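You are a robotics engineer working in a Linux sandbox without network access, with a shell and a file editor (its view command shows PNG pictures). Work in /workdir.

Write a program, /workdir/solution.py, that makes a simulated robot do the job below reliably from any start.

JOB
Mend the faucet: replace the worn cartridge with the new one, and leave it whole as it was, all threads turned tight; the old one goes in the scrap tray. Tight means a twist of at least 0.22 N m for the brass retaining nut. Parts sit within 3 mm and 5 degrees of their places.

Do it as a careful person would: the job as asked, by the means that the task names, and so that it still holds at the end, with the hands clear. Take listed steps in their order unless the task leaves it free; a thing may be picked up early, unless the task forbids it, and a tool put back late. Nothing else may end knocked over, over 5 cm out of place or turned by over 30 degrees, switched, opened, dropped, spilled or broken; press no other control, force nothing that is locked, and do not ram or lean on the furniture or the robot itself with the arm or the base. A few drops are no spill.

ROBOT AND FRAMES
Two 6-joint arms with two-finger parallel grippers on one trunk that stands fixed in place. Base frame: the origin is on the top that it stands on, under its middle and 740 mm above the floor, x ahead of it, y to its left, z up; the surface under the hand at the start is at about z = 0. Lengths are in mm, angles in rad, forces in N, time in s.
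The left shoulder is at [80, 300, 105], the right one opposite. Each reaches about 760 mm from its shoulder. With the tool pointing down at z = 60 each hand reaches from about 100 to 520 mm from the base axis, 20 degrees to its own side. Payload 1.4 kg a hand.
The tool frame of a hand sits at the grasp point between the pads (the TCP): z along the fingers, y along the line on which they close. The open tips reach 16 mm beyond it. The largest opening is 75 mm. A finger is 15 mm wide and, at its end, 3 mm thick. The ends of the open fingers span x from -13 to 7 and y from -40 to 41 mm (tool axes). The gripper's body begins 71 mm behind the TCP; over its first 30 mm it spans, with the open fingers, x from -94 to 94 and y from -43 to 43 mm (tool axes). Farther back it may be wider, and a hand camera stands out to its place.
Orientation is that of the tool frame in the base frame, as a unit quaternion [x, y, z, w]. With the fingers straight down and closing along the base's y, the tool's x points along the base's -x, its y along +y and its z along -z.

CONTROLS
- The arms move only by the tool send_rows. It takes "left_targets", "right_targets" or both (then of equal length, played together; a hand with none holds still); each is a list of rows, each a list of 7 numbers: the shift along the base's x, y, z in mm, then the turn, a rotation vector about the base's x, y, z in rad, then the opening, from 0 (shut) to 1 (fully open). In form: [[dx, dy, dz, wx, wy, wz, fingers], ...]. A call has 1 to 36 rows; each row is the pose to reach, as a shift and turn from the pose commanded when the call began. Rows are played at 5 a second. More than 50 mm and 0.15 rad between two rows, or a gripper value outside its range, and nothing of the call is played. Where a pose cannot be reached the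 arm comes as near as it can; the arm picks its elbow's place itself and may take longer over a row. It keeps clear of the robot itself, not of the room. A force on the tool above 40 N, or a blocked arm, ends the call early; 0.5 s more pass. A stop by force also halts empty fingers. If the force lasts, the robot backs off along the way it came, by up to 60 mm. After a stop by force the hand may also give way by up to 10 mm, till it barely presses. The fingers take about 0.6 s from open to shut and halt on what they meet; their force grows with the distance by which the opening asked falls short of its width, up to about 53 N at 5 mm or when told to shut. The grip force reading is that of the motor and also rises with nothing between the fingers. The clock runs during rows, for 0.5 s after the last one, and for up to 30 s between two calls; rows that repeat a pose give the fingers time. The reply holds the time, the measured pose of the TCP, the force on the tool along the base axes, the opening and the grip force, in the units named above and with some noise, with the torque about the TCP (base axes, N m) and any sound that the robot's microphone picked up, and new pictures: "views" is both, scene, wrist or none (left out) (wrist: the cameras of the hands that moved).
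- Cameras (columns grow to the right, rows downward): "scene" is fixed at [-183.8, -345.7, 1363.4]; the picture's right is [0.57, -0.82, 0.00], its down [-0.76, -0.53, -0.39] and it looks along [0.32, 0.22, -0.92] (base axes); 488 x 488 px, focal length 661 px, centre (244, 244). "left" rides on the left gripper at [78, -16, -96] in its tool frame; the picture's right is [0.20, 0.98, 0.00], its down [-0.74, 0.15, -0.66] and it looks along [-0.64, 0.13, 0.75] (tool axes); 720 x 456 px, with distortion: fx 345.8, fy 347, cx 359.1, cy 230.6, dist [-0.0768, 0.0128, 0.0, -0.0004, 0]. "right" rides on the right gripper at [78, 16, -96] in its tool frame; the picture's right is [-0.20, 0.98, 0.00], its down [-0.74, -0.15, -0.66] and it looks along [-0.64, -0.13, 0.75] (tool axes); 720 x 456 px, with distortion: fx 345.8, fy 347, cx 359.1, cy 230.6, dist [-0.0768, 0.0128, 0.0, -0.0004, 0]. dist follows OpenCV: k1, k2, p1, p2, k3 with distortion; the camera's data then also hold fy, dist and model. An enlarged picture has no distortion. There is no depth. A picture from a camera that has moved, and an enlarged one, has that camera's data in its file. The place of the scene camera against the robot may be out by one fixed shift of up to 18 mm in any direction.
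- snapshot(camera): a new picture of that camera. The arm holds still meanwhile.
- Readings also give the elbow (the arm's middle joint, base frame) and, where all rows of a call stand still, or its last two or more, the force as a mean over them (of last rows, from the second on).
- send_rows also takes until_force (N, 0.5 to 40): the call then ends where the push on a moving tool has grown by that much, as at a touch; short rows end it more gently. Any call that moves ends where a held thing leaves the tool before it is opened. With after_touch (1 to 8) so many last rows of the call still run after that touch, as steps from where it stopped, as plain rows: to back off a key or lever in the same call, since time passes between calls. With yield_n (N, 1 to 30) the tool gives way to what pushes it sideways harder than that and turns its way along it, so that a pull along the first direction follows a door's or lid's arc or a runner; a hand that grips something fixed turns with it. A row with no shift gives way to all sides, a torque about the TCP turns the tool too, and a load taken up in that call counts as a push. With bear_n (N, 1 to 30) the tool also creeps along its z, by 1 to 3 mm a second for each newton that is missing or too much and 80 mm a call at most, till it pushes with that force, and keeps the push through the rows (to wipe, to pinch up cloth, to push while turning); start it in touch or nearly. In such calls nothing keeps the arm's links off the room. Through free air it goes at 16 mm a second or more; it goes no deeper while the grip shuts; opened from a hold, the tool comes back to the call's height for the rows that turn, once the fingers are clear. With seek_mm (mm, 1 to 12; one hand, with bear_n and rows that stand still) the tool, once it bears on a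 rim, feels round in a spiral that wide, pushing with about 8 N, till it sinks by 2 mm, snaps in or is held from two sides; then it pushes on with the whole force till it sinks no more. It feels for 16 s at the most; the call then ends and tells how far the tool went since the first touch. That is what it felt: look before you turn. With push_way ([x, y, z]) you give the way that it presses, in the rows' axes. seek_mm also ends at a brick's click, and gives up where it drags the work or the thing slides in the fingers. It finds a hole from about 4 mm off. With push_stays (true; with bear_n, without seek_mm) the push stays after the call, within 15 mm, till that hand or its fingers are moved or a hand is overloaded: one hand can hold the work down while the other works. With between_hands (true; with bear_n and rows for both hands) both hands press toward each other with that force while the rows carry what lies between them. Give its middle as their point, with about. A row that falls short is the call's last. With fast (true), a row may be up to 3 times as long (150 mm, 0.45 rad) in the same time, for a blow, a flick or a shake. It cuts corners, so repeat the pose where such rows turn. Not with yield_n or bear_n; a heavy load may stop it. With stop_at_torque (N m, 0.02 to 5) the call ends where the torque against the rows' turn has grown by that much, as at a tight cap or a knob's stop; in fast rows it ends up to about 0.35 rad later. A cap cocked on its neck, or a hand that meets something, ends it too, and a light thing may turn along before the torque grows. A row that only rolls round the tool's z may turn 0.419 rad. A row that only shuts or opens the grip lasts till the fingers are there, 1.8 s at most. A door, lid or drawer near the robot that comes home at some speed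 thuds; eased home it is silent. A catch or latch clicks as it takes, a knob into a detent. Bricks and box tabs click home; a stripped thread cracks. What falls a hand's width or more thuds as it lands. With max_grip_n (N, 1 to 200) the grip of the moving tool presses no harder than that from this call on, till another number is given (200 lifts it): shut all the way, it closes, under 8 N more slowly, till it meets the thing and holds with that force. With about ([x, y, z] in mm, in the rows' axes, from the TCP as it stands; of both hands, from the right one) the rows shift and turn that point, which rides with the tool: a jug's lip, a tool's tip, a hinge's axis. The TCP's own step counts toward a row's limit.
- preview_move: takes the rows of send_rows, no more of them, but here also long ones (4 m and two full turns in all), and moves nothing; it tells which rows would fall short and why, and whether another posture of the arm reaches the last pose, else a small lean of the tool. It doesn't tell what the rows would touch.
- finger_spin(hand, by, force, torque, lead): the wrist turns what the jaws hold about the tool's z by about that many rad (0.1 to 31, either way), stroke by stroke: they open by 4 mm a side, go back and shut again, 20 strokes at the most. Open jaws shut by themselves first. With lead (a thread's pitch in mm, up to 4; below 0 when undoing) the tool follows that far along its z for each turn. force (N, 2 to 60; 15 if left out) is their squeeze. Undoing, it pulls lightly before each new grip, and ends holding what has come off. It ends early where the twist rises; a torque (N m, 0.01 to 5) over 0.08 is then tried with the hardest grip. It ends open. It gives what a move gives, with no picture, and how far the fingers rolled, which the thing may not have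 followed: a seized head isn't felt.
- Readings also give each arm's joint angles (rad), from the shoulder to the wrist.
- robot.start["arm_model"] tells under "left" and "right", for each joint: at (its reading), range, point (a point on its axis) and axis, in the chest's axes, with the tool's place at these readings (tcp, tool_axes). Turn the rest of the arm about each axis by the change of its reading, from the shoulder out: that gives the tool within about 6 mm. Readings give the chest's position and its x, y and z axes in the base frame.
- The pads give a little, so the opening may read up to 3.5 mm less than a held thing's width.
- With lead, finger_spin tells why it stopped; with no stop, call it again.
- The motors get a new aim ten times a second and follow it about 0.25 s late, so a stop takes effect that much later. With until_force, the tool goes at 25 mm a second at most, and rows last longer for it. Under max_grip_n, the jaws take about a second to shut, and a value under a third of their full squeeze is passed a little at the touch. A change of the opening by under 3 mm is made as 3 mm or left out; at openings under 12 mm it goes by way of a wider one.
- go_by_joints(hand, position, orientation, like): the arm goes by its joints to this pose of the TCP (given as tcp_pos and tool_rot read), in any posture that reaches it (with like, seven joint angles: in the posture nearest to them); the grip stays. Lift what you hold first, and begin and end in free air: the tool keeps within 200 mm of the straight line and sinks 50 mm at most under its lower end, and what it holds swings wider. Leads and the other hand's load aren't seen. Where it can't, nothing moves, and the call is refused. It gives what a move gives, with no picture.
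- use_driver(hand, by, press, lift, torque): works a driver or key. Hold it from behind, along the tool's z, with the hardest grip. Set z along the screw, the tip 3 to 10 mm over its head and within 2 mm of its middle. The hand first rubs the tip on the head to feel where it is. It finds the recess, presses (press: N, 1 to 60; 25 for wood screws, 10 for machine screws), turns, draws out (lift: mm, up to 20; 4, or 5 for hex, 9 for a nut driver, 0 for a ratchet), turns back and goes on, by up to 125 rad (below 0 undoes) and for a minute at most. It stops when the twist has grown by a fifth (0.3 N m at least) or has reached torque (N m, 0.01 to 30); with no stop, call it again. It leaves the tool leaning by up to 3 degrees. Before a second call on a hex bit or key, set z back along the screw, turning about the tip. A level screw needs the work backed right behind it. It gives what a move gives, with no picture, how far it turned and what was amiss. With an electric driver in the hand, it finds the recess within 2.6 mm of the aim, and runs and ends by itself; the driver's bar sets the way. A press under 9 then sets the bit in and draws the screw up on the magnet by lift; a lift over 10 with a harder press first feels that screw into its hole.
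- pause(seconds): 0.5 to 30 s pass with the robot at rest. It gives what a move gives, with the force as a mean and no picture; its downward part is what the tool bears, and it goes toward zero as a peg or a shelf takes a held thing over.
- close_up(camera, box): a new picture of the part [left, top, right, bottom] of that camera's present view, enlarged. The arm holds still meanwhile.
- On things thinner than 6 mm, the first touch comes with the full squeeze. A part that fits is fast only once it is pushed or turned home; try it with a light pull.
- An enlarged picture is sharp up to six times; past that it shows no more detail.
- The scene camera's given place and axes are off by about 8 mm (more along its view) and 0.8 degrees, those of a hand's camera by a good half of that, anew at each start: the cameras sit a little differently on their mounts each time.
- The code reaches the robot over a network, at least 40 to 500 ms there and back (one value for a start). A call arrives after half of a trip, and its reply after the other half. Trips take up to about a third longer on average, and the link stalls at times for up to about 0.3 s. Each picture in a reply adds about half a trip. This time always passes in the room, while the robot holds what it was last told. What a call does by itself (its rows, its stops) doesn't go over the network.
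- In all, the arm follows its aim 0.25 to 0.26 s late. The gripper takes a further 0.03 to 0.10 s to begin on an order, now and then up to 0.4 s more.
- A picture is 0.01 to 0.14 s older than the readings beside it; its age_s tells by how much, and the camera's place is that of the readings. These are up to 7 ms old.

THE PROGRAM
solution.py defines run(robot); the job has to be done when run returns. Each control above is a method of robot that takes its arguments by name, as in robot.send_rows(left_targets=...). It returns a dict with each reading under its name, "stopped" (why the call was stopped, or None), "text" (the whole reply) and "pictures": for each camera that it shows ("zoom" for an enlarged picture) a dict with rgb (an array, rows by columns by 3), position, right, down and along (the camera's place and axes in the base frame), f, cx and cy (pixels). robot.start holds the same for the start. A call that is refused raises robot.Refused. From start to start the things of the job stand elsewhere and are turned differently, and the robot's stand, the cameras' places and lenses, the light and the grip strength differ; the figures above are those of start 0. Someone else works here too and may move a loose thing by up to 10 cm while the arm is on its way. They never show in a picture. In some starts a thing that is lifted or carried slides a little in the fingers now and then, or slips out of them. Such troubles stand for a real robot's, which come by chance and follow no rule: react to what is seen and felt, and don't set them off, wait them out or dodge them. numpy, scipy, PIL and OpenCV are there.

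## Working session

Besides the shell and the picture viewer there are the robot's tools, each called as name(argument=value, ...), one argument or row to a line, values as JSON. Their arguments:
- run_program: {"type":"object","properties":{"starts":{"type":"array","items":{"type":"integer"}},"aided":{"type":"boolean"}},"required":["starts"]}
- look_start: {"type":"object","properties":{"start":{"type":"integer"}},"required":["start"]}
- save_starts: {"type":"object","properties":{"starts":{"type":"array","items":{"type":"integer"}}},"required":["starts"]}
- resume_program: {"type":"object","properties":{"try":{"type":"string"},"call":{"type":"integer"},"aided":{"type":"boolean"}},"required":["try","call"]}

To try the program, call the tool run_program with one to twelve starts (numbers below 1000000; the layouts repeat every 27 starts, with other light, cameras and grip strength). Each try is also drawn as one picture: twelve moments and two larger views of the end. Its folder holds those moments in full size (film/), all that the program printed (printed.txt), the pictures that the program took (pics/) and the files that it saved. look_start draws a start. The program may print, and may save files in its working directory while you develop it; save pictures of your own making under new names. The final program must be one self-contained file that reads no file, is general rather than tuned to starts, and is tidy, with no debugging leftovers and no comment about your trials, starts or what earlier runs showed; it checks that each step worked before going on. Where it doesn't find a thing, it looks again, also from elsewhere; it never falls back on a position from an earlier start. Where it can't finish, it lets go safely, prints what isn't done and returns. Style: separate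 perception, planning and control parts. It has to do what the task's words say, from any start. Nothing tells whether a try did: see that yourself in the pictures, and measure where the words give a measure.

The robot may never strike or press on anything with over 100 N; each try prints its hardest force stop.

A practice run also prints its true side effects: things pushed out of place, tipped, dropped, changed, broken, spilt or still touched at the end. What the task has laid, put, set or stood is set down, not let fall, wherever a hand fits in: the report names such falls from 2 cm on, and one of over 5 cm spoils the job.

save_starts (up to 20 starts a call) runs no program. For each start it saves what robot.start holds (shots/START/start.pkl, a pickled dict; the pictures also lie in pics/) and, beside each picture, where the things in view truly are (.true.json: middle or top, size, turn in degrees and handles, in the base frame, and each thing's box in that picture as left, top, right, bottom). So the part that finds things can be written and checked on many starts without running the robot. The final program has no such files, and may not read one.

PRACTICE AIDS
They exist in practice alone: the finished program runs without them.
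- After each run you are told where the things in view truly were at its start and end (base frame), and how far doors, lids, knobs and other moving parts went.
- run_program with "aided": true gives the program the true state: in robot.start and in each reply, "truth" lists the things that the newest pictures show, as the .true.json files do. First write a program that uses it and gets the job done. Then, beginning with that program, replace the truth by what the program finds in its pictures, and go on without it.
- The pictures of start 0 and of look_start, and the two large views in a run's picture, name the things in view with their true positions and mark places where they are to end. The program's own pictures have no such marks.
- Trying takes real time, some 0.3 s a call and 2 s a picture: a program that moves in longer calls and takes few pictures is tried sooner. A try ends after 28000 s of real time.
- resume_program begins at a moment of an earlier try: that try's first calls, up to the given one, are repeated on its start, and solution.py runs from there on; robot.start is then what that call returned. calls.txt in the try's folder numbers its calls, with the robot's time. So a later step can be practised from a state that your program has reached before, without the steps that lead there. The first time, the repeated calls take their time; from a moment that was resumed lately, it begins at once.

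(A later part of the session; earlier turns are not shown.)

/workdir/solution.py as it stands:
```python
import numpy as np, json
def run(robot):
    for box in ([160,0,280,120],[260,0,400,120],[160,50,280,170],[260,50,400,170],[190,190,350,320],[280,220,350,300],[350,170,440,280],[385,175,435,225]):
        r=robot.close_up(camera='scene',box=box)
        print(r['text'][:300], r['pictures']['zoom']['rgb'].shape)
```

run_program(
  starts=[4],
  aided=true,
)

```text
start 4: the program ran to its end; ended at 4 s after 8 calls; force stops 0; side effects: none; picture: runs/003_start4/film.png
truly, at the start (base frame, mm): old kitchen faucet middle [219.0, -30.0, 64.0], turned -73.0 degrees; new cartridge middle [367.0, -324.0, 18.0], turned 73.0 degrees; chrome dome middle [202.0, -111.0, 129.0], turned -73.0 degrees; faucet lever middle [170.0, -121.0, 155.0], turned -73.0 degrees; faucet scrap top [288.0, 294.0, 4.0], turned -98.0 degrees; scrap tray middle [288.0, 294.0, 15.0], turned -98.0 degrees; spare part board middle [267.0, -270.0, 8.0], turned -101.0 degrees; leaflet middle [550.0, -20.0, 133.0], turned -91.0 degrees; work light cord middle [819.0, -436.0, 52.0]
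truly, at the end (base frame, mm): old kitchen faucet middle [219.0, -30.0, 64.0], turned -73.0 degrees; new cartridge middle [367.0, -324.0, 18.0], turned 73.0 degrees; chrome dome middle [202.0, -111.0, 129.0], turned -73.0 degrees; faucet lever middle [170.0, -121.0, 155.0], turned -73.0 degrees; faucet scrap top [288.0, 294.0, 4.0], turned -98.0 degrees; scrap tray middle [288.0, 294.0, 15.0], turned -98.0 degrees; spare part board middle [267.0, -270.0, 8.0], turned -101.0 degrees; leaflet middle [550.0, -20.0, 133.0], turned -91.0 degrees; work light cord middle [819.0, -436.0, 52.0]
4.07 times; it has an f, cx and cy of its own (488, 488, 3)
3.49 times; it has an f, cx and cy of its own (488, 488, 3)
4.07 times; it has an f, cx and cy of its own (488, 488, 3)
3.49 times; it has an f, cx and cy of its own (488, 488, 3)
3.05 times; it has an f, cx and cy of its own (488, 488, 3)
6.10 times; it has an f, cx and cy of its own (488, 488, 3)
4.44 times; it has an f, cx and cy of its own (488, 488, 3)
9.76 times; it has an f, cx and cy of its own (488, 488, 3)
```

```bash
cd /workdir; ls -R runs/003_start4 | head -50; cat runs/003_start4/calls.txt; cat > mont.py <<'E'
import sys
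from PIL import Image
def mont(files,out,cols=3,scale=1.0):
    ims=[Image.open(f).convert('RGB') for f in files]
    if scale!=1: ims=[i.resize((int(i.width*scale),int(i.height*scale)),Image.LANCZOS) for i in ims]
    w=max(i.width for i in ims);h=max(i.height for i in ims)
    W=Image.new('RGB',(w*cols,h*((len(ims)+cols-1)//cols)))
    for k,i in enumerate(ims): W.paste(i,(w*(k%cols),h*(k//cols)))
    W.save(out)
if __name__=='__main__':
    mont(sys.argv[4:],sys.argv[1],int(sys.argv[2]),float(sys.argv[3]))
E
python3 mont.py v.png 3 1 runs/003_start4/pics/*zoom*.png
```

```text
runs/003_start4:
calls.txt
film
film.png
pics
printed.txt
solution.py

runs/003_start4/film:
00_0s.png
01_0s.png
02_0s.png
03_0s.png
04_0s.png
05_0s.png
06_4s.png
07_4s.png
08_4s.png
09_4s.png
10_4s.png
11_4s.png

runs/003_start4/pics:
000_left.json
000_left.png
000_right.json
000_right.png
000_scene.json
000_scene.png
001_zoom.json
001_zoom.png
002_zoom.json
002_zoom.png
003_zoom.json
003_zoom.png
004_zoom.json
004_zoom.png
005_zoom.json
005_zoom.png
006_zoom.json
006_zoom.png
007_zoom.json
007_zoom.png
008_zoom.json
008_zoom.png
1 0.2 s close_up
2 0.7 s close_up
3 1.3 s close_up
4 1.8 s close_up
5 2.4 s close_up
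6 2.9 s close_up
7 3.5 s close_up
8 4.0 s close_up
```

View /workdir/v.png

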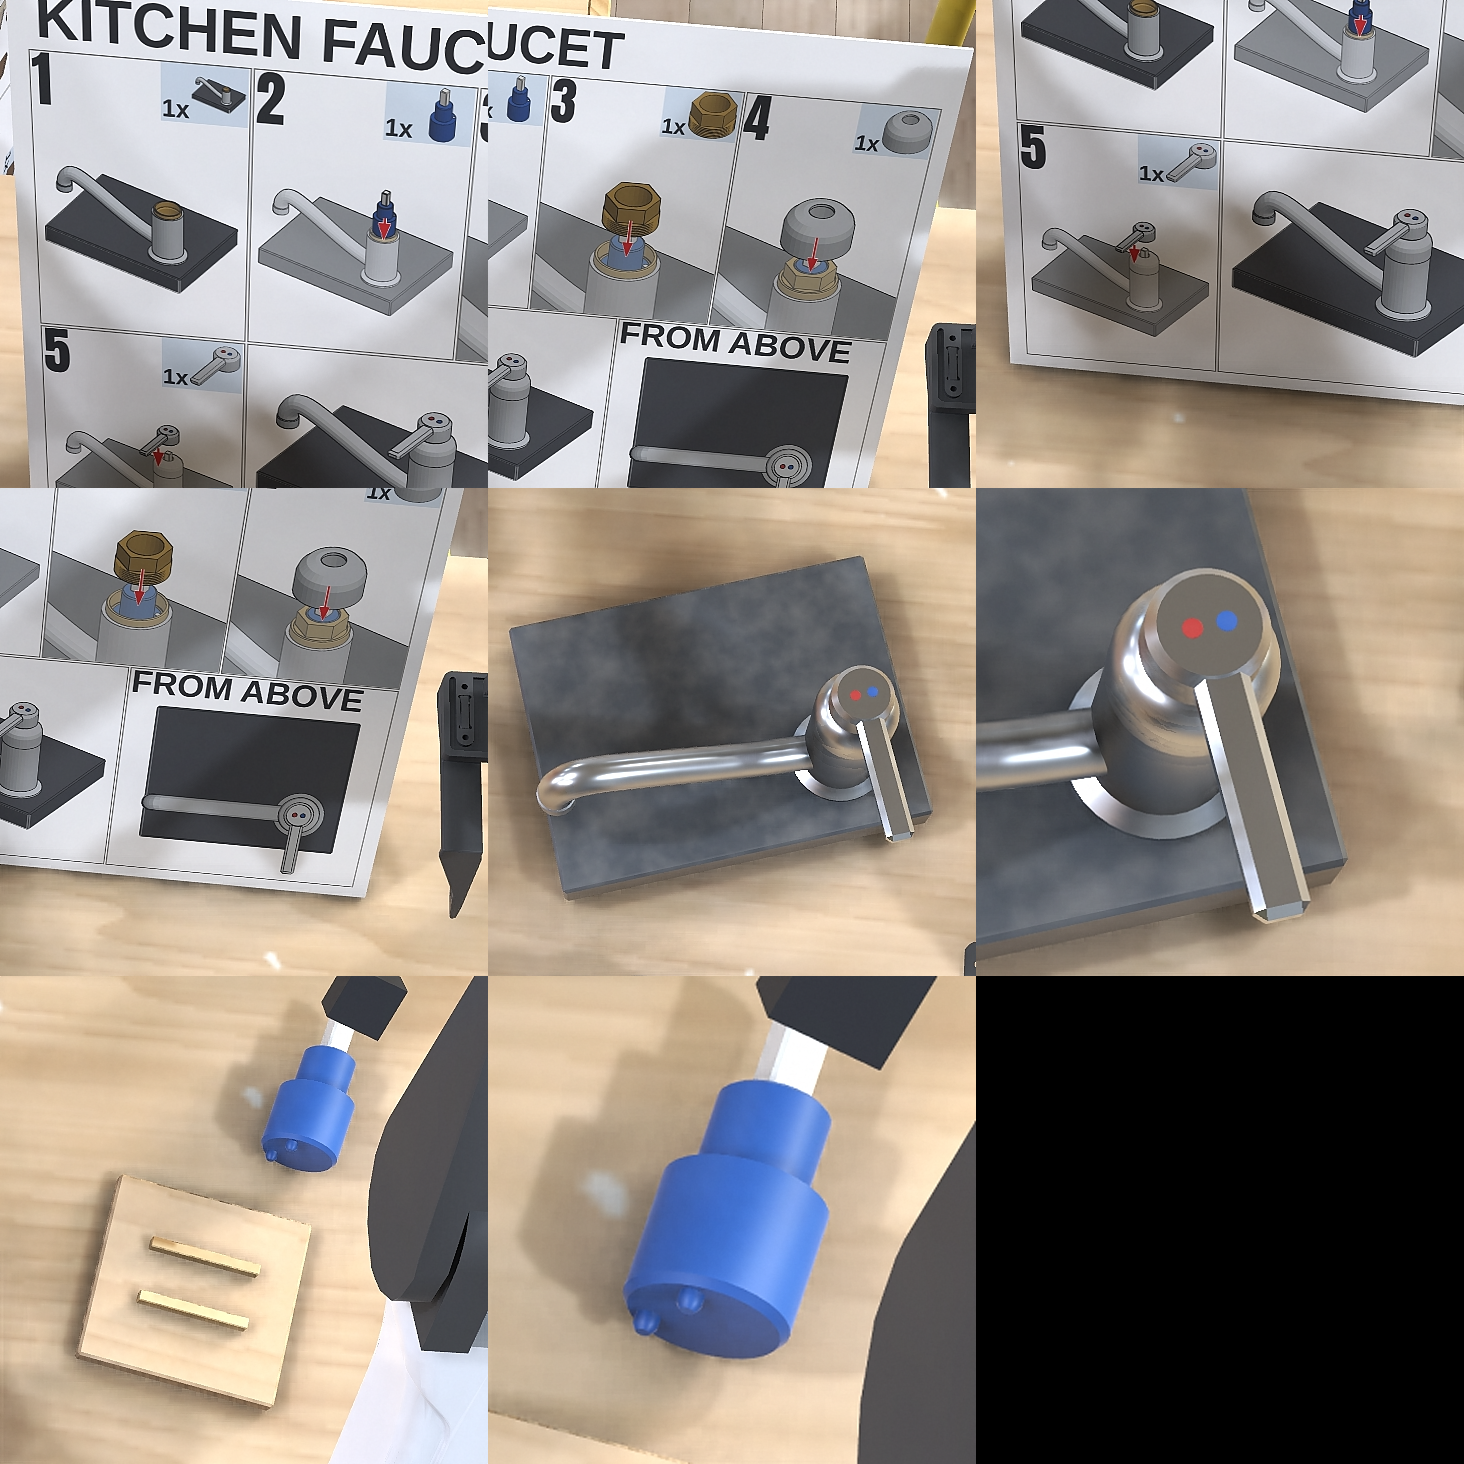

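View /workdir/m1.png

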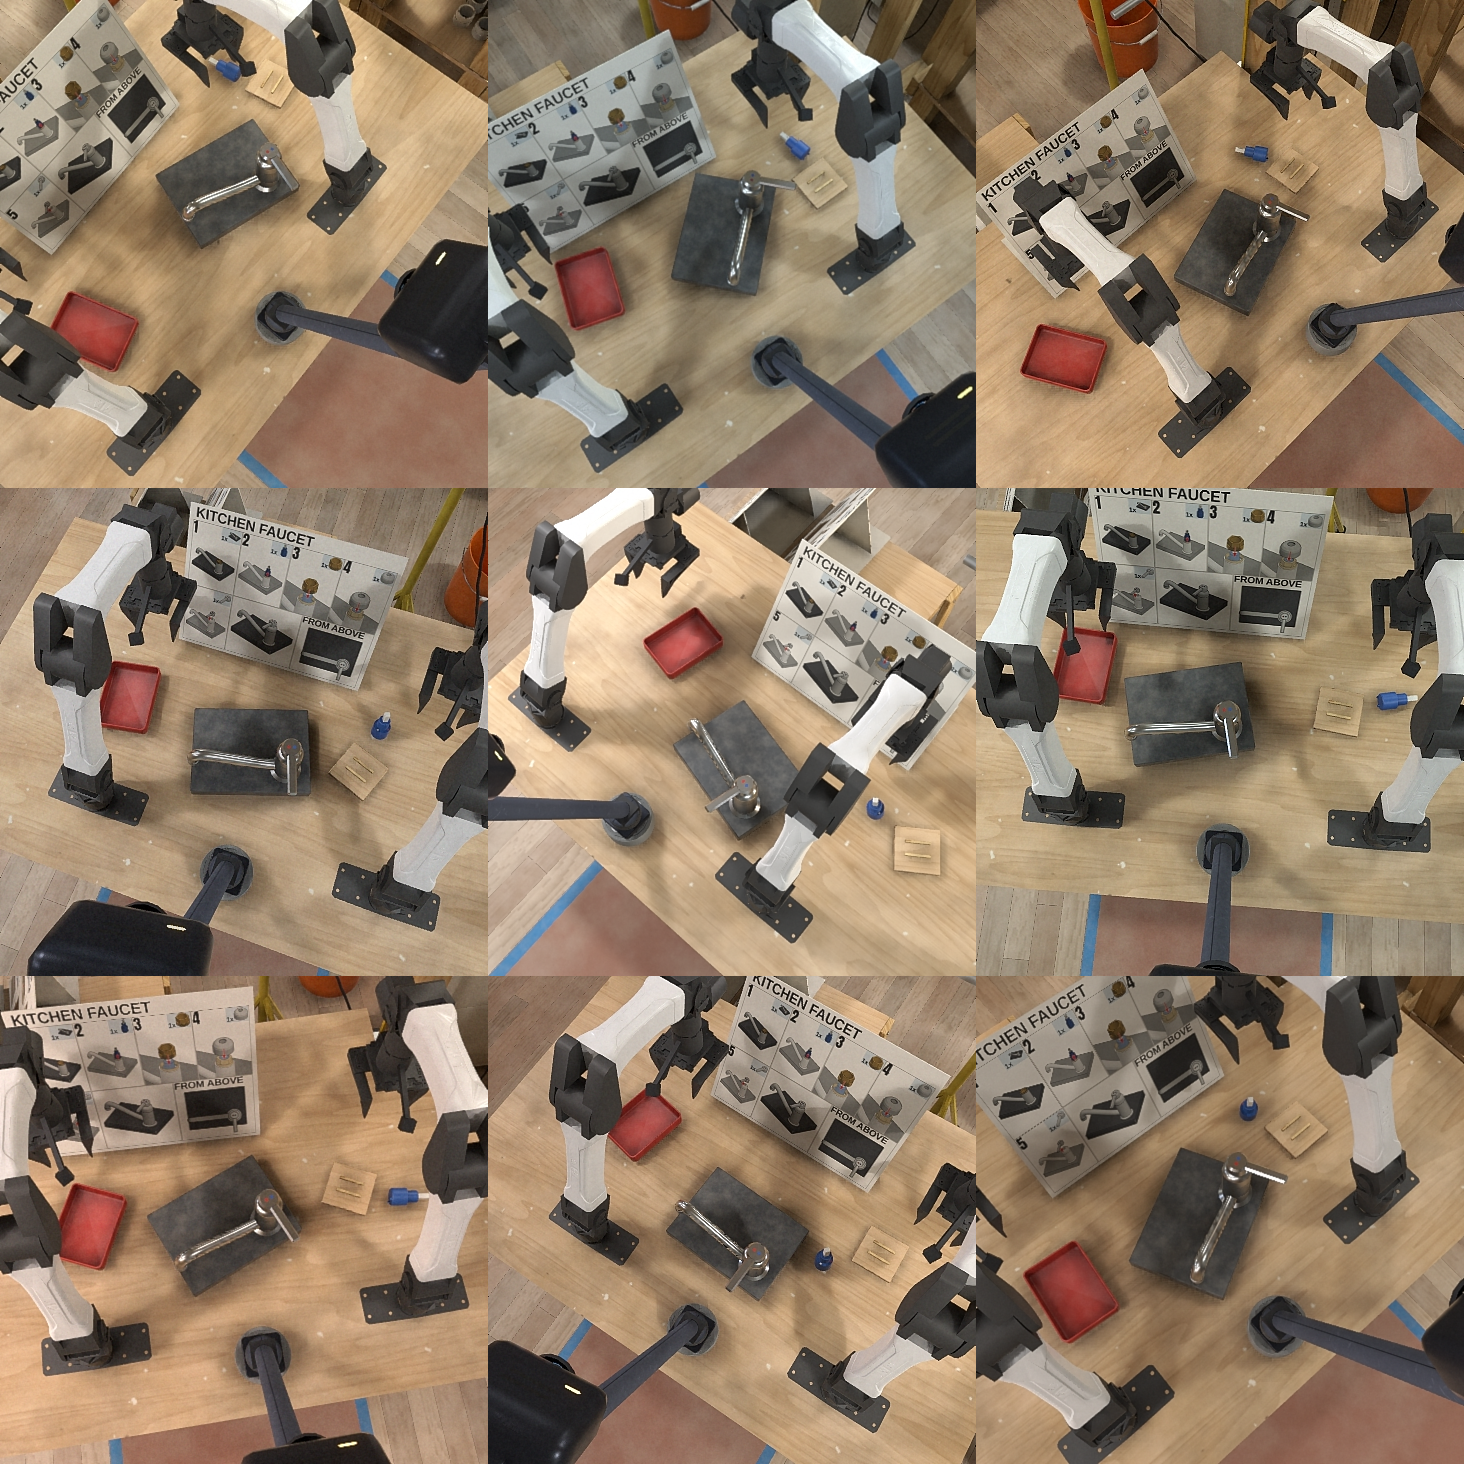

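View /workdir/m2.png

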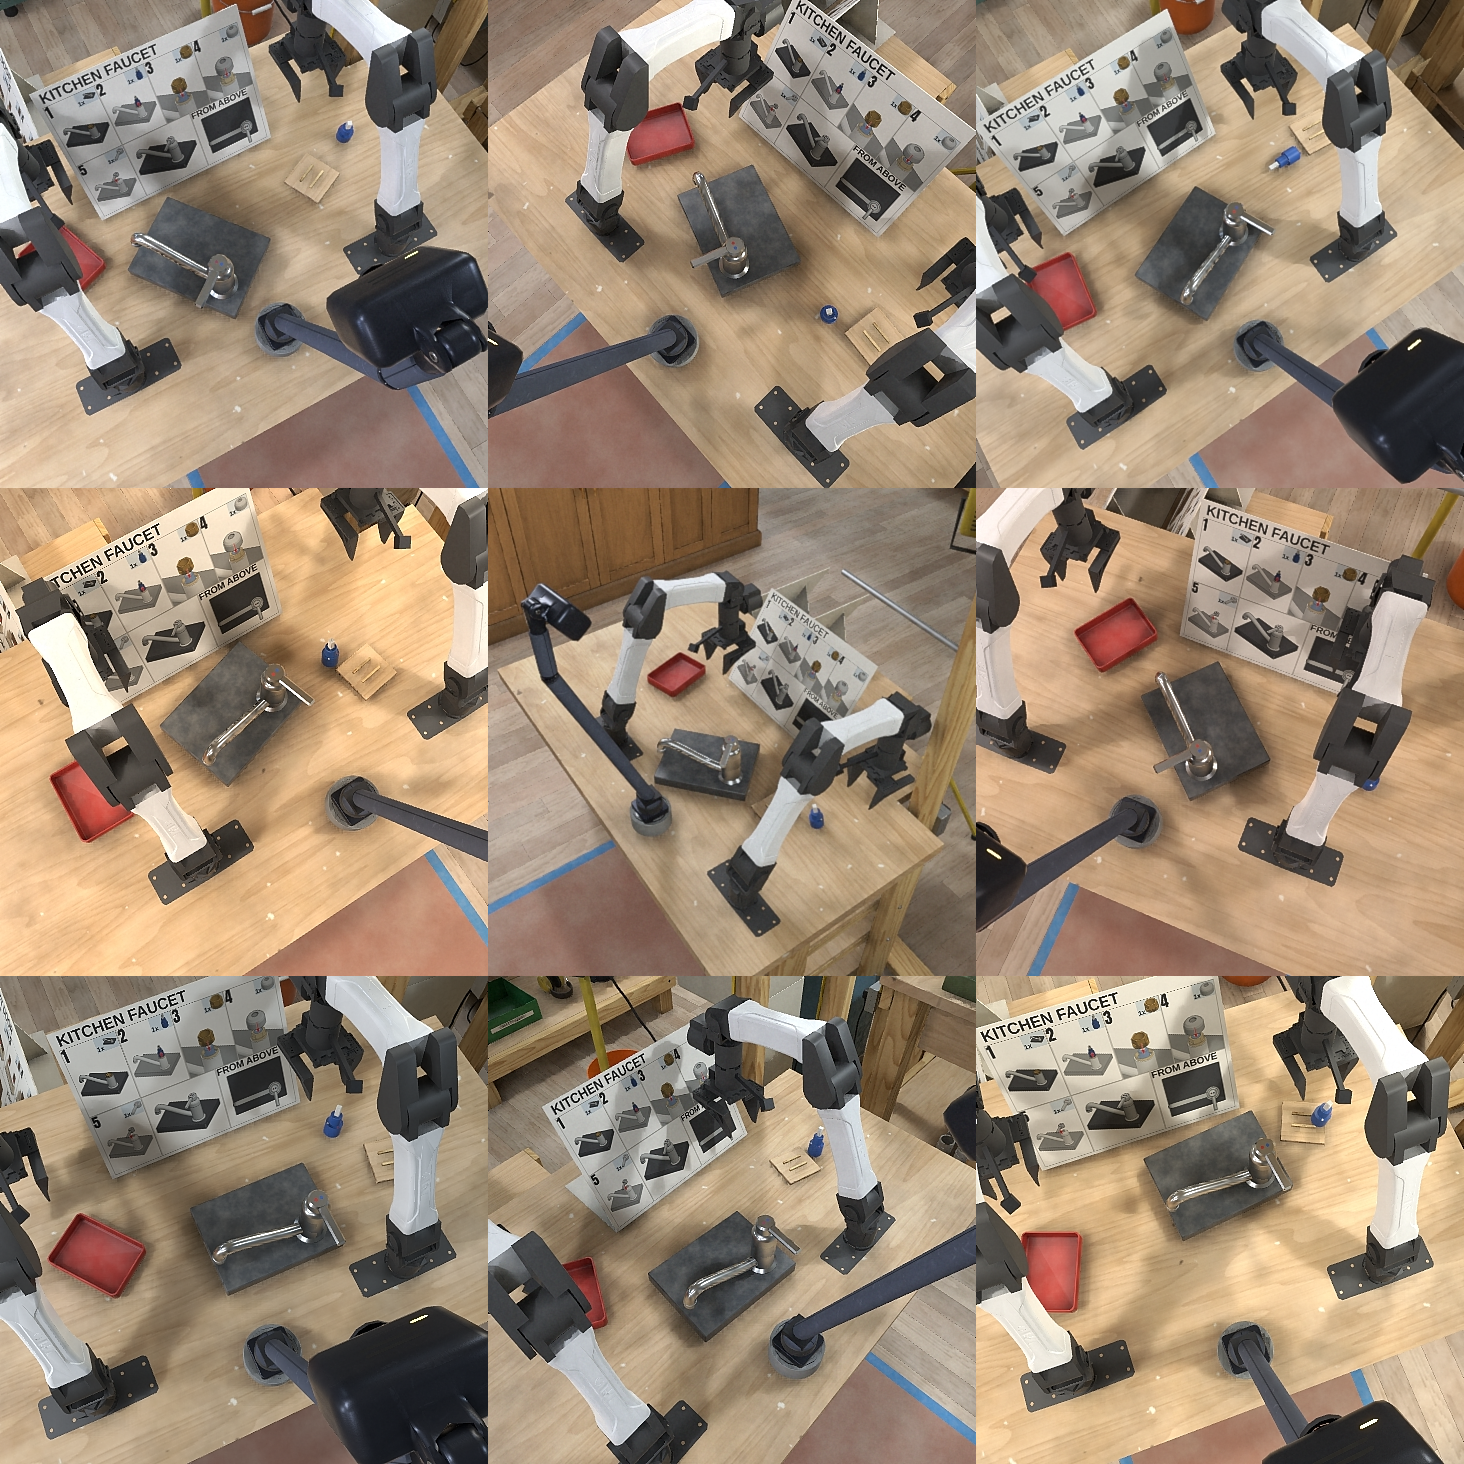

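View /workdir/runs/003_start4/film.png

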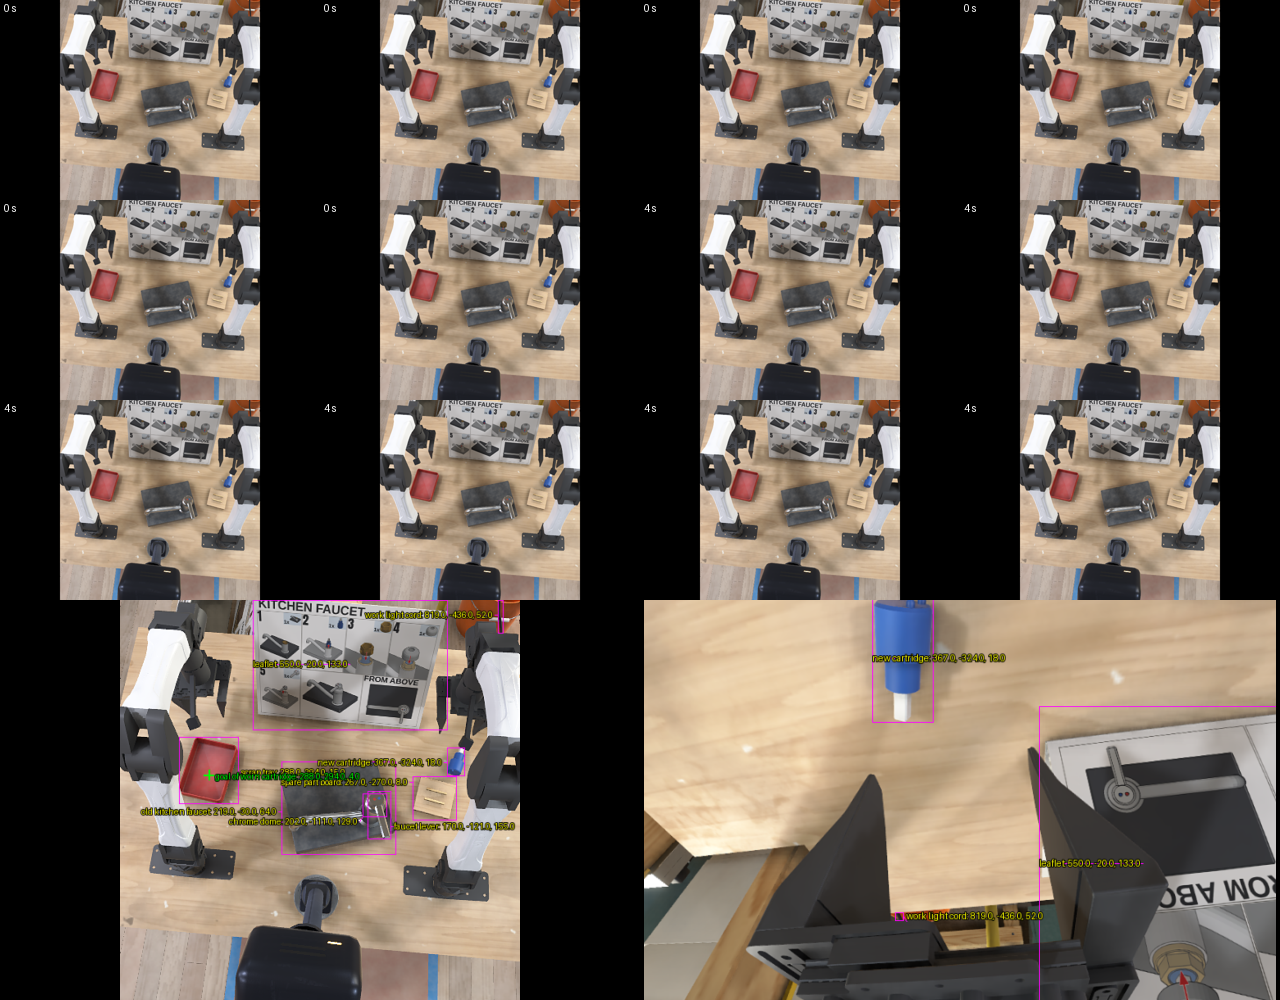

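```bash
mkdir -p /workdir/dev; cd /workdir/dev; cat > kin.py <<'E'
import numpy as np
from scipy.spatial.transform import Rotation as Rot

def rotv(v): return Rot.from_rotvec(v).as_matrix()
def vec_of(R): return Rot.from_matrix(R).as_rotvec()
def unit(v):
    v=np.asarray(v,float); return v/np.linalg.norm(v)
DOWN=np.diag([-1.,1.,-1.])
def down_rot(yaw,lean=0.0):
    """tool down, its -x toward azimuth yaw, tip leaning toward that azimuth by lean"""
    return rotv([0,0,yaw])@rotv([0,-lean,0])@DOWN
class Kin:
    def __init__(s,model,chest):
        keep=[i for i,a in enumerate(model['axis']) if np.linalg.norm(a)>.5]
        s.keep=keep
        s.at=np.array(model['at'])[keep]; s.rng=np.array(model['range'])[keep]
        s.pt=np.array(model['point'])[keep]+chest; s.ax=np.array([unit(model['axis'][i]) for i in keep])
        s.tcp=np.array(model['tcp'])+chest
        s.R=Rot.from_matrix(np.array(model['tool_axes']).T).as_matrix()
    def fk(s,q,jac=False):
        R=np.eye(3);t=np.zeros(3);A=[];P=[]
        for i in range(6):
            A.append(R@s.ax[i]);P.append(R@s.pt[i]+t)
            Ri=rotv(s.ax[i]*(q[i]-s.at[i]))
            t=t+R@(s.pt[i]-Ri@s.pt[i]);R=R@Ri
        p=R@s.tcp+t
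        if not jac: return p,R@s.R
        A=np.array(A);P=np.array(P)
        return p,R@s.R,np.vstack([np.cross(A,p-P).T,A.T])
    def ik(s,p,R,q=None):
        if q is None:
            q=s.at.copy(); d=p-s.pt[0]; q[0]=np.arctan2(d[1],d[0])*s.ax[0][2]
        q=q.copy()
        for _ in range(60):
            pp,RR,J=s.fk(q,True)
            e=np.r_[p-pp,vec_of(R@RR.T)*200]; J=J.copy();J[3:]*=200
            if np.linalg.norm(e)<.01:break
            d=np.linalg.solve(J.T@J+4*np.eye(6),J.T@e)
            q+=d*min(1,.4/np.abs(d).max())
        q[5]=(q[5]+np.pi)%(2*np.pi)-np.pi
        return q,np.linalg.norm(e)
    def margin(s,q): return np.minimum(q-s.rng[:,0],s.rng[:,1]-q)
E
python3 - <<'E'
import sys,pickle,json,numpy as np
from kin import *
for s in range(27):
    d=pickle.load(open(f'../shots/{s}/start.pkl','rb'))
    T={t['name']:t for t in json.load(open(f'../shots/{s}/pics/000_scene.true.json'))['things']}
    b=np.array(T['chrome dome']['centre']);out=[]
    for h in('left','right'):
        K=Kin(d['arm_model'][h],np.array(d['chest position']))
        v=b-K.pt[0];yaw=np.arctan2(v[1],v[0])
        zz=[]
        for lean in(0,5,10,20,30):
            zm=0
            for z in range(0,400,4):
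                q,e=K.ik(np.array([b[0],b[1],z]),down_rot(yaw,np.radians(lean)))
                if e<1 and K.margin(q).min()>0: zm=z
            zz.append(zm)
        out.append(f'{h} r={np.hypot(*v[:2]):.0f} {zz}')
    sc=d['pictures']['scene']
    print(s,b[:2],out,d['chest position'],d['right_tcp_pos'],sc['position'],sc['f'],d['pictures']['right']['f'])
E
```

```text
0 [ 191. -158.] ['left r=476 [0, 48, 92, 164, 228]', 'right r=193 [176, 192, 208, 244, 288]'] [-0.1, -0.0, 105.0] [398.6, -294.9, 121.3] [-183.8 -345.7 1363.4] 660.7 345.8
1 [148.  76.] ['left r=241 [176, 196, 216, 256, 300]', 'right r=386 [120, 152, 180, 236, 288]'] [-0.1, -0.1, 105.2] [400.0, -294.4, 119.9] [ -15.1  346.7 1038.5] 531.7 345.8
2 [209.  -1.] ['left r=336 [152, 176, 204, 252, 300]', 'right r=334 [152, 180, 204, 252, 300]'] [-0.0, 0.1, 104.9] [398.4, -295.0, 120.5] [-203.3  171.1 1406. ] 670.4 345.8
3 [ 237. -115.] ['left r=451 [48, 88, 128, 192, 252]', 'right r=256 [176, 196, 216, 260, 304]'] [0.0, -0.0, 105.0] [398.9, -294.3, 120.3] [  38.9 -109.5 1023.1] 552.3 345.8
4 [ 202. -111.] ['left r=435 [72, 108, 144, 204, 260]', 'right r=236 [176, 196, 216, 256, 300]'] [0.3, -0.1, 104.9] [398.0, -294.8, 120.5] [ -89.9  -12.2 1067.7] 550.6 345.8
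5 [238.  -9.] ['left r=357 [140, 168, 196, 248, 296]', 'right r=341 [152, 176, 200, 252, 300]'] [-0.1, 0.0, 105.0] [397.5, -295.0, 122.3] [-100.1  260.5 1078.6] 441.8 345.8
6 [156. -62.] ['left r=375 [132, 160, 188, 240, 292]', 'right r=257 [176, 196, 216, 260, 304]'] [-0.0, 0.0, 105.0] [397.0, -295.4, 123.5] [ -227.8 -1135.1   835.6] 670.4 345.8
7 [ 214. -183.] ['left r=507 [0, 0, 28, 124, 196]', 'right r=193 [176, 192, 208, 244, 288]'] [-0.0, -0.1, 105.0] [400.9, -294.4, 119.8] [ -51.3 -157.1 1109.1] 475.1 345.8
8 [204.  36.] ['left r=301 [168, 188, 212, 256, 304]', 'right r=366 [136, 164, 192, 244, 296]'] [-0.1, -0.2, 105.2] [398.3, -294.6, 120.7] [  41.4 -163.4 1035.8] 519.2 345.8
9 [ 201. -204.] ['left r=523 [0, 0, 0, 96, 172]', 'right r=171 [172, 188, 204, 236, 276]'] [-0.2, 0.0, 104.9] [398.6, -294.7, 121.7] [ -22.4  151.3 1091.4] 548.6 345.8
10 [ 300. -148.] ['left r=508 [0, 0, 24, 124, 192]', 'right r=284 [172, 192, 216, 260, 304]'] [-0.0, 0.0, 105.0] [399.7, -294.2, 120.8] [   5.4  101.3 1023.5] 492.7 345.8
11 [251. -63.] ['left r=410 [100, 132, 164, 224, 276]', 'right r=304 [164, 188, 212, 256, 304]'] [0.2, 0.0, 105.0] [395.6, -294.9, 124.3] [-138.4  447.8 1370. ] 670.4 345.8
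12 [229. -44.] ['left r=383 [124, 152, 180, 236, 288]', 'right r=307 [164, 188, 212, 256, 304]'] [0.1, 0.1, 105.0] [399.0, -294.3, 120.8] [ -73.   -52.6 1010. ] 498.8 345.8
13 [ 172. -158.] ['left r=471 [4, 56, 100, 172, 232]', 'right r=181 [176, 192, 208, 240, 280]'] [0.0, -0.0, 104.9] [398.0, -295.2, 125.8] [-108.2 -398.3 1337.5] 670.4 345.8
14 [239.  11.] ['left r=340 [152, 176, 200, 252, 300]', 'right r=359 [140, 168, 192, 244, 296]'] [-0.3, 0.0, 105.1] [398.7, -295.1, 120.4] [   8.8    1.5 1073.8] 534.5 345.8
15 [245. -48.] ['left r=394 [116, 144, 176, 232, 284]', 'right r=313 [164, 184, 208, 256, 304]'] [-0.0, 0.0, 104.9] [398.2, -294.5, 120.6] [ -38.1   33.  1053.2] 563.2 345.8
16 [172. -33.] ['left r=351 [144, 172, 196, 248, 296]', 'right r=289 [168, 192, 212, 260, 304]'] [-0.1, 0.1, 105.1] [397.6, -294.3, 122.1] [ -16.4 -103.5 1046.8] 497.0 345.8
17 [ 229. -105.] ['left r=439 [64, 104, 140, 200, 260]', 'right r=258 [176, 196, 216, 260, 304]'] [0.0, 0.2, 105.0] [399.3, -294.3, 120.7] [-32.5 148.  974.5] 546.7 345.8
18 [132.  59.] ['left r=252 [176, 196, 216, 256, 300]', 'right r=366 [136, 164, 192, 244, 292]'] [0.0, -0.0, 104.8] [398.2, -294.4, 121.8] [-149.3  147.1 1057.4] 522.7 345.8
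19 [194.  31.] ['left r=300 [168, 188, 212, 256, 304]', 'right r=357 [140, 168, 196, 244, 296]'] [0.1, 0.0, 104.8] [398.4, -295.0, 120.2] [  13.6 -161.4 1041.2] 500.3 345.8
20 [226. -93.] ['left r=427 [84, 116, 152, 212, 268]', 'right r=265 [176, 196, 216, 260, 304]'] [0.0, -0.1, 105.0] [398.0, -295.3, 120.4] [ -42.6  113.1 1032.3] 488.1 345.8
21 [257.  18.] ['left r=344 [148, 176, 200, 248, 300]', 'right r=374 [132, 160, 188, 240, 292]'] [0.0, -0.1, 105.1] [399.7, -294.2, 120.1] [ -13.8  253.2 1055.3] 531.7 345.8
22 [225. -16.] ['left r=357 [140, 168, 196, 248, 296]', 'right r=329 [156, 180, 204, 252, 304]'] [-0.1, 0.0, 105.0] [400.1, -293.9, 120.1] [-423.  -910.7 1343. ] 670.4 345.8
23 [148. -78.] ['left r=388 [120, 152, 180, 232, 284]', 'right r=239 [176, 196, 216, 256, 300]'] [-0.0, 0.1, 105.0] [395.5, -294.8, 124.4] [ -54.3 -206.  1061.3] 528.7 345.8
24 [ 182. -162.] ['left r=478 [0, 44, 88, 164, 228]', 'right r=184 [176, 192, 208, 244, 284]'] [0.0, 0.1, 105.0] [398.7, -295.2, 120.9] [-103.2   92.1 1014.3] 557.9 345.8
25 [164. -95.] ['left r=408 [104, 136, 164, 224, 276]', 'right r=230 [180, 196, 216, 256, 296]'] [-0.0, 0.0, 105.0] [399.3, -294.3, 120.3] [-158.7  347.6  915.7] 504.7 345.8
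26 [ 304. -141.] ['left r=504 [0, 0, 36, 128, 200]', 'right r=291 [168, 192, 212, 260, 304]'] [0.2, -0.1, 104.9] [398.7, -294.0, 120.7] [ -24.2   64.9 1036.1] 549.3 345.8
```

```bash
cd /workdir/dev; cat > ctl.py <<'E'
import pickle,time
LOG=[]
def fmt(v,n=1): return '['+' '.join(f'{x:.{n}f}' for x in np.ravel(v))+']'
class Arm:
    def __init__(s,robot,side):
        s.robot=robot;s.side=side;s.grip=1.0
        st=robot.start
        s.kin=Kin(st['arm_model'][side] if 'arm_model' in st else MODEL[side],np.array([0,0,105.]))
        s.take(st)
        s.grip=1.0 if s.opening>70 else (0.0 if s.gforce>10 else s.opening/75)
    def take(s,r):
        h=s.side;s.r=r
        s.p=np.array(r[h+'_tcp_pos']);s.R=Rot.from_quat(r[h+'_tool_rot']).as_matrix()
        s.f=np.array(r[h+'_ft_force']);s.tq=np.array(r[h+'_torque']);s.opening=r[h+'_opening'];s.gforce=r[h+'_gripper_force']
        s.q=np.array(r[h+'_joint angles'])[s.kin.keep]
        return r
    def show(s,tag=''):
        extra=[l for l in s.r['text'].split('\n') if not l.startswith(('left_','right_','chest','t:'))]
        print(f"{tag} t={s.r['t']} {s.side[0]} p={fmt(s.p)} rot={fmt(np.degrees(vec_of(s.R@DOWN.T)))} f={fmt(s.f)} tq={fmt(s.tq,2)} o={s.opening} g={s.gforce} q={fmt(s.q,2)}",s.r['stopped'] or '',' | '.join(extra))
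    def rows(s,rows,tag='rows',**kw):
        kw.setdefault('views','none')
        r=s.take(s.robot.send_rows(**{s.side+'_targets':[[float(x) for x in w] for w in rows]},**kw))
        s.grip=rows[-1][6]
        LOG.append((tag,s.side,rows,{k:v for k,v in r.items() if k!='pictures'}))
        s.show(tag);return r
    def shift(s,d,w=(0,0,0),grip=None,step=30,wstep=.12,hold=0,tag='shift',**kw):
        d=np.array(d,float);w=np.array(w,float);g=s.grip if grip is None else grip
        n=max(1,int(np.ceil(max(np.linalg.norm(d)/step,np.linalg.norm(w)/wstep))))
        rows=[[*(d*(i+1)/n),*(w*(i+1)/n),g] for i in range(n)]
        return s.rows(rows+[rows[-1]]*hold,tag=tag,**kw)
    def goto(s,p,R,n=1,**kw):
        for i in range(n):
            s.shift(np.array(p)-s.p,vec_of(R@s.R.T),tag='goto',**kw)
            print('   err',fmt(s.p-p),fmt(np.degrees(vec_of(s.R@R.T))))
    def snap(s,cam=None):
        r=s.robot.snapshot(camera=cam or s.side);print('snap',r['text'][:100].replace('\n','|'));return r
    def zoom(s,P,half,cam=None,pic=None):
        cam=cam or s.side
        if pic is None:
            pic=s.robot.snapshot(camera=cam)['pictures'][cam]
        v=np.array(P)-pic['position'];z=v@pic['along'];u=np.array([v@pic['right'],v@pic['down']])/z*pic['f']+[pic['cx'],pic['cy']]
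        h=half/z*pic['f'];H,W=pic['rgb'].shape[:2]
        r=s.robot.close_up(camera=cam,box=[float(x) for x in(max(0,u[0]-h),max(0,u[1]-h),min(W,u[0]+h),min(H,u[1]+h))])
        return r
    def azim(s,p):
        v=np.array(p)-s.kin.pt[0];return np.arctan2(v[1],v[0])
def things(r): return {t['name']:t for t in r['truth']} if isinstance(r['truth'],list) else r['truth']
def dump(): pickle.dump(LOG,open('log.pkl','wb'))
E
python3 - <<'E'
import pickle
d=pickle.load(open('../shots/0/start.pkl','rb'))
open('model.py','w').write('MODEL='+repr(d['arm_model'])+'\n')
E
cat > mk.sh <<'E'
#!/bin/bash
cd /workdir/dev; cat kin.py model.py ctl.py "$@" > ../solution.py
E
chmod +x mk.sh
cat > e1.py <<'E'
def run(robot):
    import os
    print(os.getcwd(),os.listdir('.'),os.path.exists('/workdir/dev'))
    print(robot.start['truth'])
    A=Arm(robot,'right')
    b=np.array([202,-111.,0]);az=A.azim(b)
    A.goto([340,-295,230],down_rot(0,.4),n=2)
    A.goto(b+[0,0,240],down_rot(az,.35),n=4)
    A.snap()
    A.goto(b+[0,0,195],down_rot(az,.15),n=3)
    A.snap()
    for d in ([1,0,0],[1,0,0],[1,0,0],[1,0,0],[-1,0,0],[-1,0,0],[-1,0,0],[-1,0,0],[0,1,0],[0,1,0],[0,1,0],[0,1,0],[0,-1,0],[0,-1,0],[0,-1,0],[0,-1,0],[0,0,1],[0,0,1],[0,0,1],[0,0,1],[0,0,-1],[0,0,-1],[0,0,-1],[0,0,-1]):
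        A.shift(d,tag=str(d))
    A.show()
    A.take(robot.pause(seconds=2));A.show('pause')
    A.zoom(b+[0,0,140],50)
    print(A.r['text'])
    A.goto(b+[0,0,240],down_rot(az,.35),n=1)
    A.goto(b+[20,-40,150],down_rot(az,.8),n=2) if False else None
    for g in (1,.6,.3,0):
        A.shift([0,0,0],grip=g,hold=2);A.snap()
    dump()
E
./mk.sh e1.py
```

```text
(no output)
```

run_program(
  starts=[4],
  aided=true,
)

```text
start 4: the program ran to its end; ended at 53 s after 47 calls; force stops 0; side effects: none; picture: runs/004_start4/film.png
truly, at the start (base frame, mm): old kitchen faucet middle [219.0, -30.0, 64.0], turned -73.0 degrees; new cartridge middle [367.0, -324.0, 18.0], turned 73.0 degrees; chrome dome middle [202.0, -111.0, 129.0], turned -73.0 degrees; faucet lever middle [170.0, -121.0, 155.0], turned -73.0 degrees; faucet scrap top [288.0, 294.0, 4.0], turned -98.0 degrees; scrap tray middle [288.0, 294.0, 15.0], turned -98.0 degrees; spare part board middle [267.0, -270.0, 8.0], turned -101.0 degrees; leaflet middle [550.0, -20.0, 133.0], turned -91.0 degrees; work light cord middle [819.0, -436.0, 52.0]
truly, at the end (base frame, mm): old kitchen faucet middle [219.0, -30.0, 64.0], turned -73.0 degrees; new cartridge middle [367.0, -324.0, 18.0], turned 73.0 degrees; chrome dome middle [202.0, -111.0, 129.0], turned -73.0 degrees; faucet lever middle [170.0, -121.0, 155.0], turned -73.0 degrees; faucet scrap top [288.0, 294.0, 4.0], turned -98.0 degrees; scrap tray middle [288.0, 294.0, 15.0], turned -98.0 degrees; spare part board middle [267.0, -270.0, 8.0], turned -101.0 degrees; leaflet middle [550.0, -20.0, 133.0], turned -91.0 degrees
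 z of: [2.094, -2.094]
[0, 0, -1] t=39.2 r p=[202.5 -111.6 191.7] rot=[3.7 -7.0 53.3] f=[0.1 0.5 0.7] tq=[-0.06 -0.03 0.00] o=75.0 g=0.2 q=[0.92 -0.06 1.60 1.47 1.57 -0.01]  right joints allow a turn about the tool's z of: [2.094, -2.094]
 t=39.2 r p=[202.5 -111.6 191.7] rot=[3.7 -7.0 53.3] f=[0.1 0.5 0.7] tq=[-0.06 -0.03 0.00] o=75.0 g=0.2 q=[0.92 -0.06 1.60 1.47 1.57 -0.01]  right joints allow a turn about the tool's z of: [2.094, -2.094]
pause t=42.0 r p=[202.5 -111.7 191.6] rot=[3.7 -7.0 53.3] f=[0.9 1.0 1.0] tq=[-0.07 -0.02 0.01] o=75.0 g=0.2 q=[0.92 -0.06 1.60 1.47 1.57 -0.01]  
t: 42.0
left_tcp_pos: [398.4, 294.0, 115.5]
left_tool_rot: [0.0, 1.0, -0.006, -0.004]
left_ft_force: [0.2, -0.1, -0.4]
left_mean force: [0.0, 0.01, 0.07]
left_torque: [0.01, 0.0, 0.01]
left_opening: 75.0
left_gripper_force: 0.0
left_joint angles: [0.01, 0.436, 0.0, 1.33, 1.382, 1.559, 0.01]
left_elbow: [192.0, 299.0, 343.9]
right_tcp_pos: [202.5, -111.7, 191.6]
right_tool_rot: [-0.448, 0.892, 0.031, 0.059]
right_ft_force: [0.9, 1.0, 1.0]
right_mean force: [0.44, 0.68, 0.85]
right_torque: [-0.07, -0.02, 0.01]
right_opening: 75.0
right_gripper_force: 0.2
right_joint angles: [0.923, -0.058, 0.0, 1.599, 1.468, 1.569, -0.009]
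right_elbow: [63.0, -296.0, 368.9]
chest position: [0.3, -0.1, 104.9]
chest axes: [[1.0, 0.0, 0.0], [0.0, 1.0, 0.0], [0.0, 0.0, 1.0]]
goto t=44.5 r p=[200.6 -112.0 235.0] rot=[9.0 -17.2 52.6] f=[1.0 -1.0 -3.6] tq=[0.01 -0.03 0.08] o=75.0 g=0.1 q=[0.93 -0.18 1.53 1.46 1.56 -0.00]  right joints allow a turn about the tool's z of: [2.269, -2.269]
   err [-1.4 -1.0 -5.0] [-0.9 1.1 0.1]
shift t=46.0 r p=[200.5 -111.9 235.1] rot=[9.1 -17.2 52.7] f=[0.7 -0.2 -0.9] tq=[-0.01 0.03 0.05] o=75.0 g=0.1 q=[0.93 -0.18 1.53 1.46 1.56 -0.00]  right joints allow a turn about the tool's z of: [2.269, -2.269]
snap taken
shift t=48.2 r p=[200.7 -111.8 235.3] rot=[9.1 -17.2 52.7] f=[0.7 -0.3 -0.5] tq=[0.00 0.01 -0.01] o=45.0 g=0.1 q=[0.93 -0.18 1.53 1.46 1.56 -0.00]  right joints allow a turn about the tool's z of: [2.269, -2.269]
snap taken
shift t=50.4 r p=[200.6 -111.7 235.4] rot=[9.1 -17.2 52.7] f=[1.8 0.5 -0.3] tq=[-0.05 0.02 0.00] o=23.0 g=0.0 q=[0.93 -0.18 1.53 1.46 1.56 -0.00]  right joints allow a turn about the tool's z of: [2.269, -2.269]
snap taken
shift t=52.6 r p=[200.6 -111.6 235.5] rot=[9.1 -17.3 52.7] f=[0.4 0.5 -0.2] tq=[-0.03 0.06 0.04] o=0.0 g=46.1 q=[0.93 -0.18 1.53 1.46 1.56 -0.00]  right joints allow a turn about the tool's z of: [2.269, -2.269]
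snap taken
```

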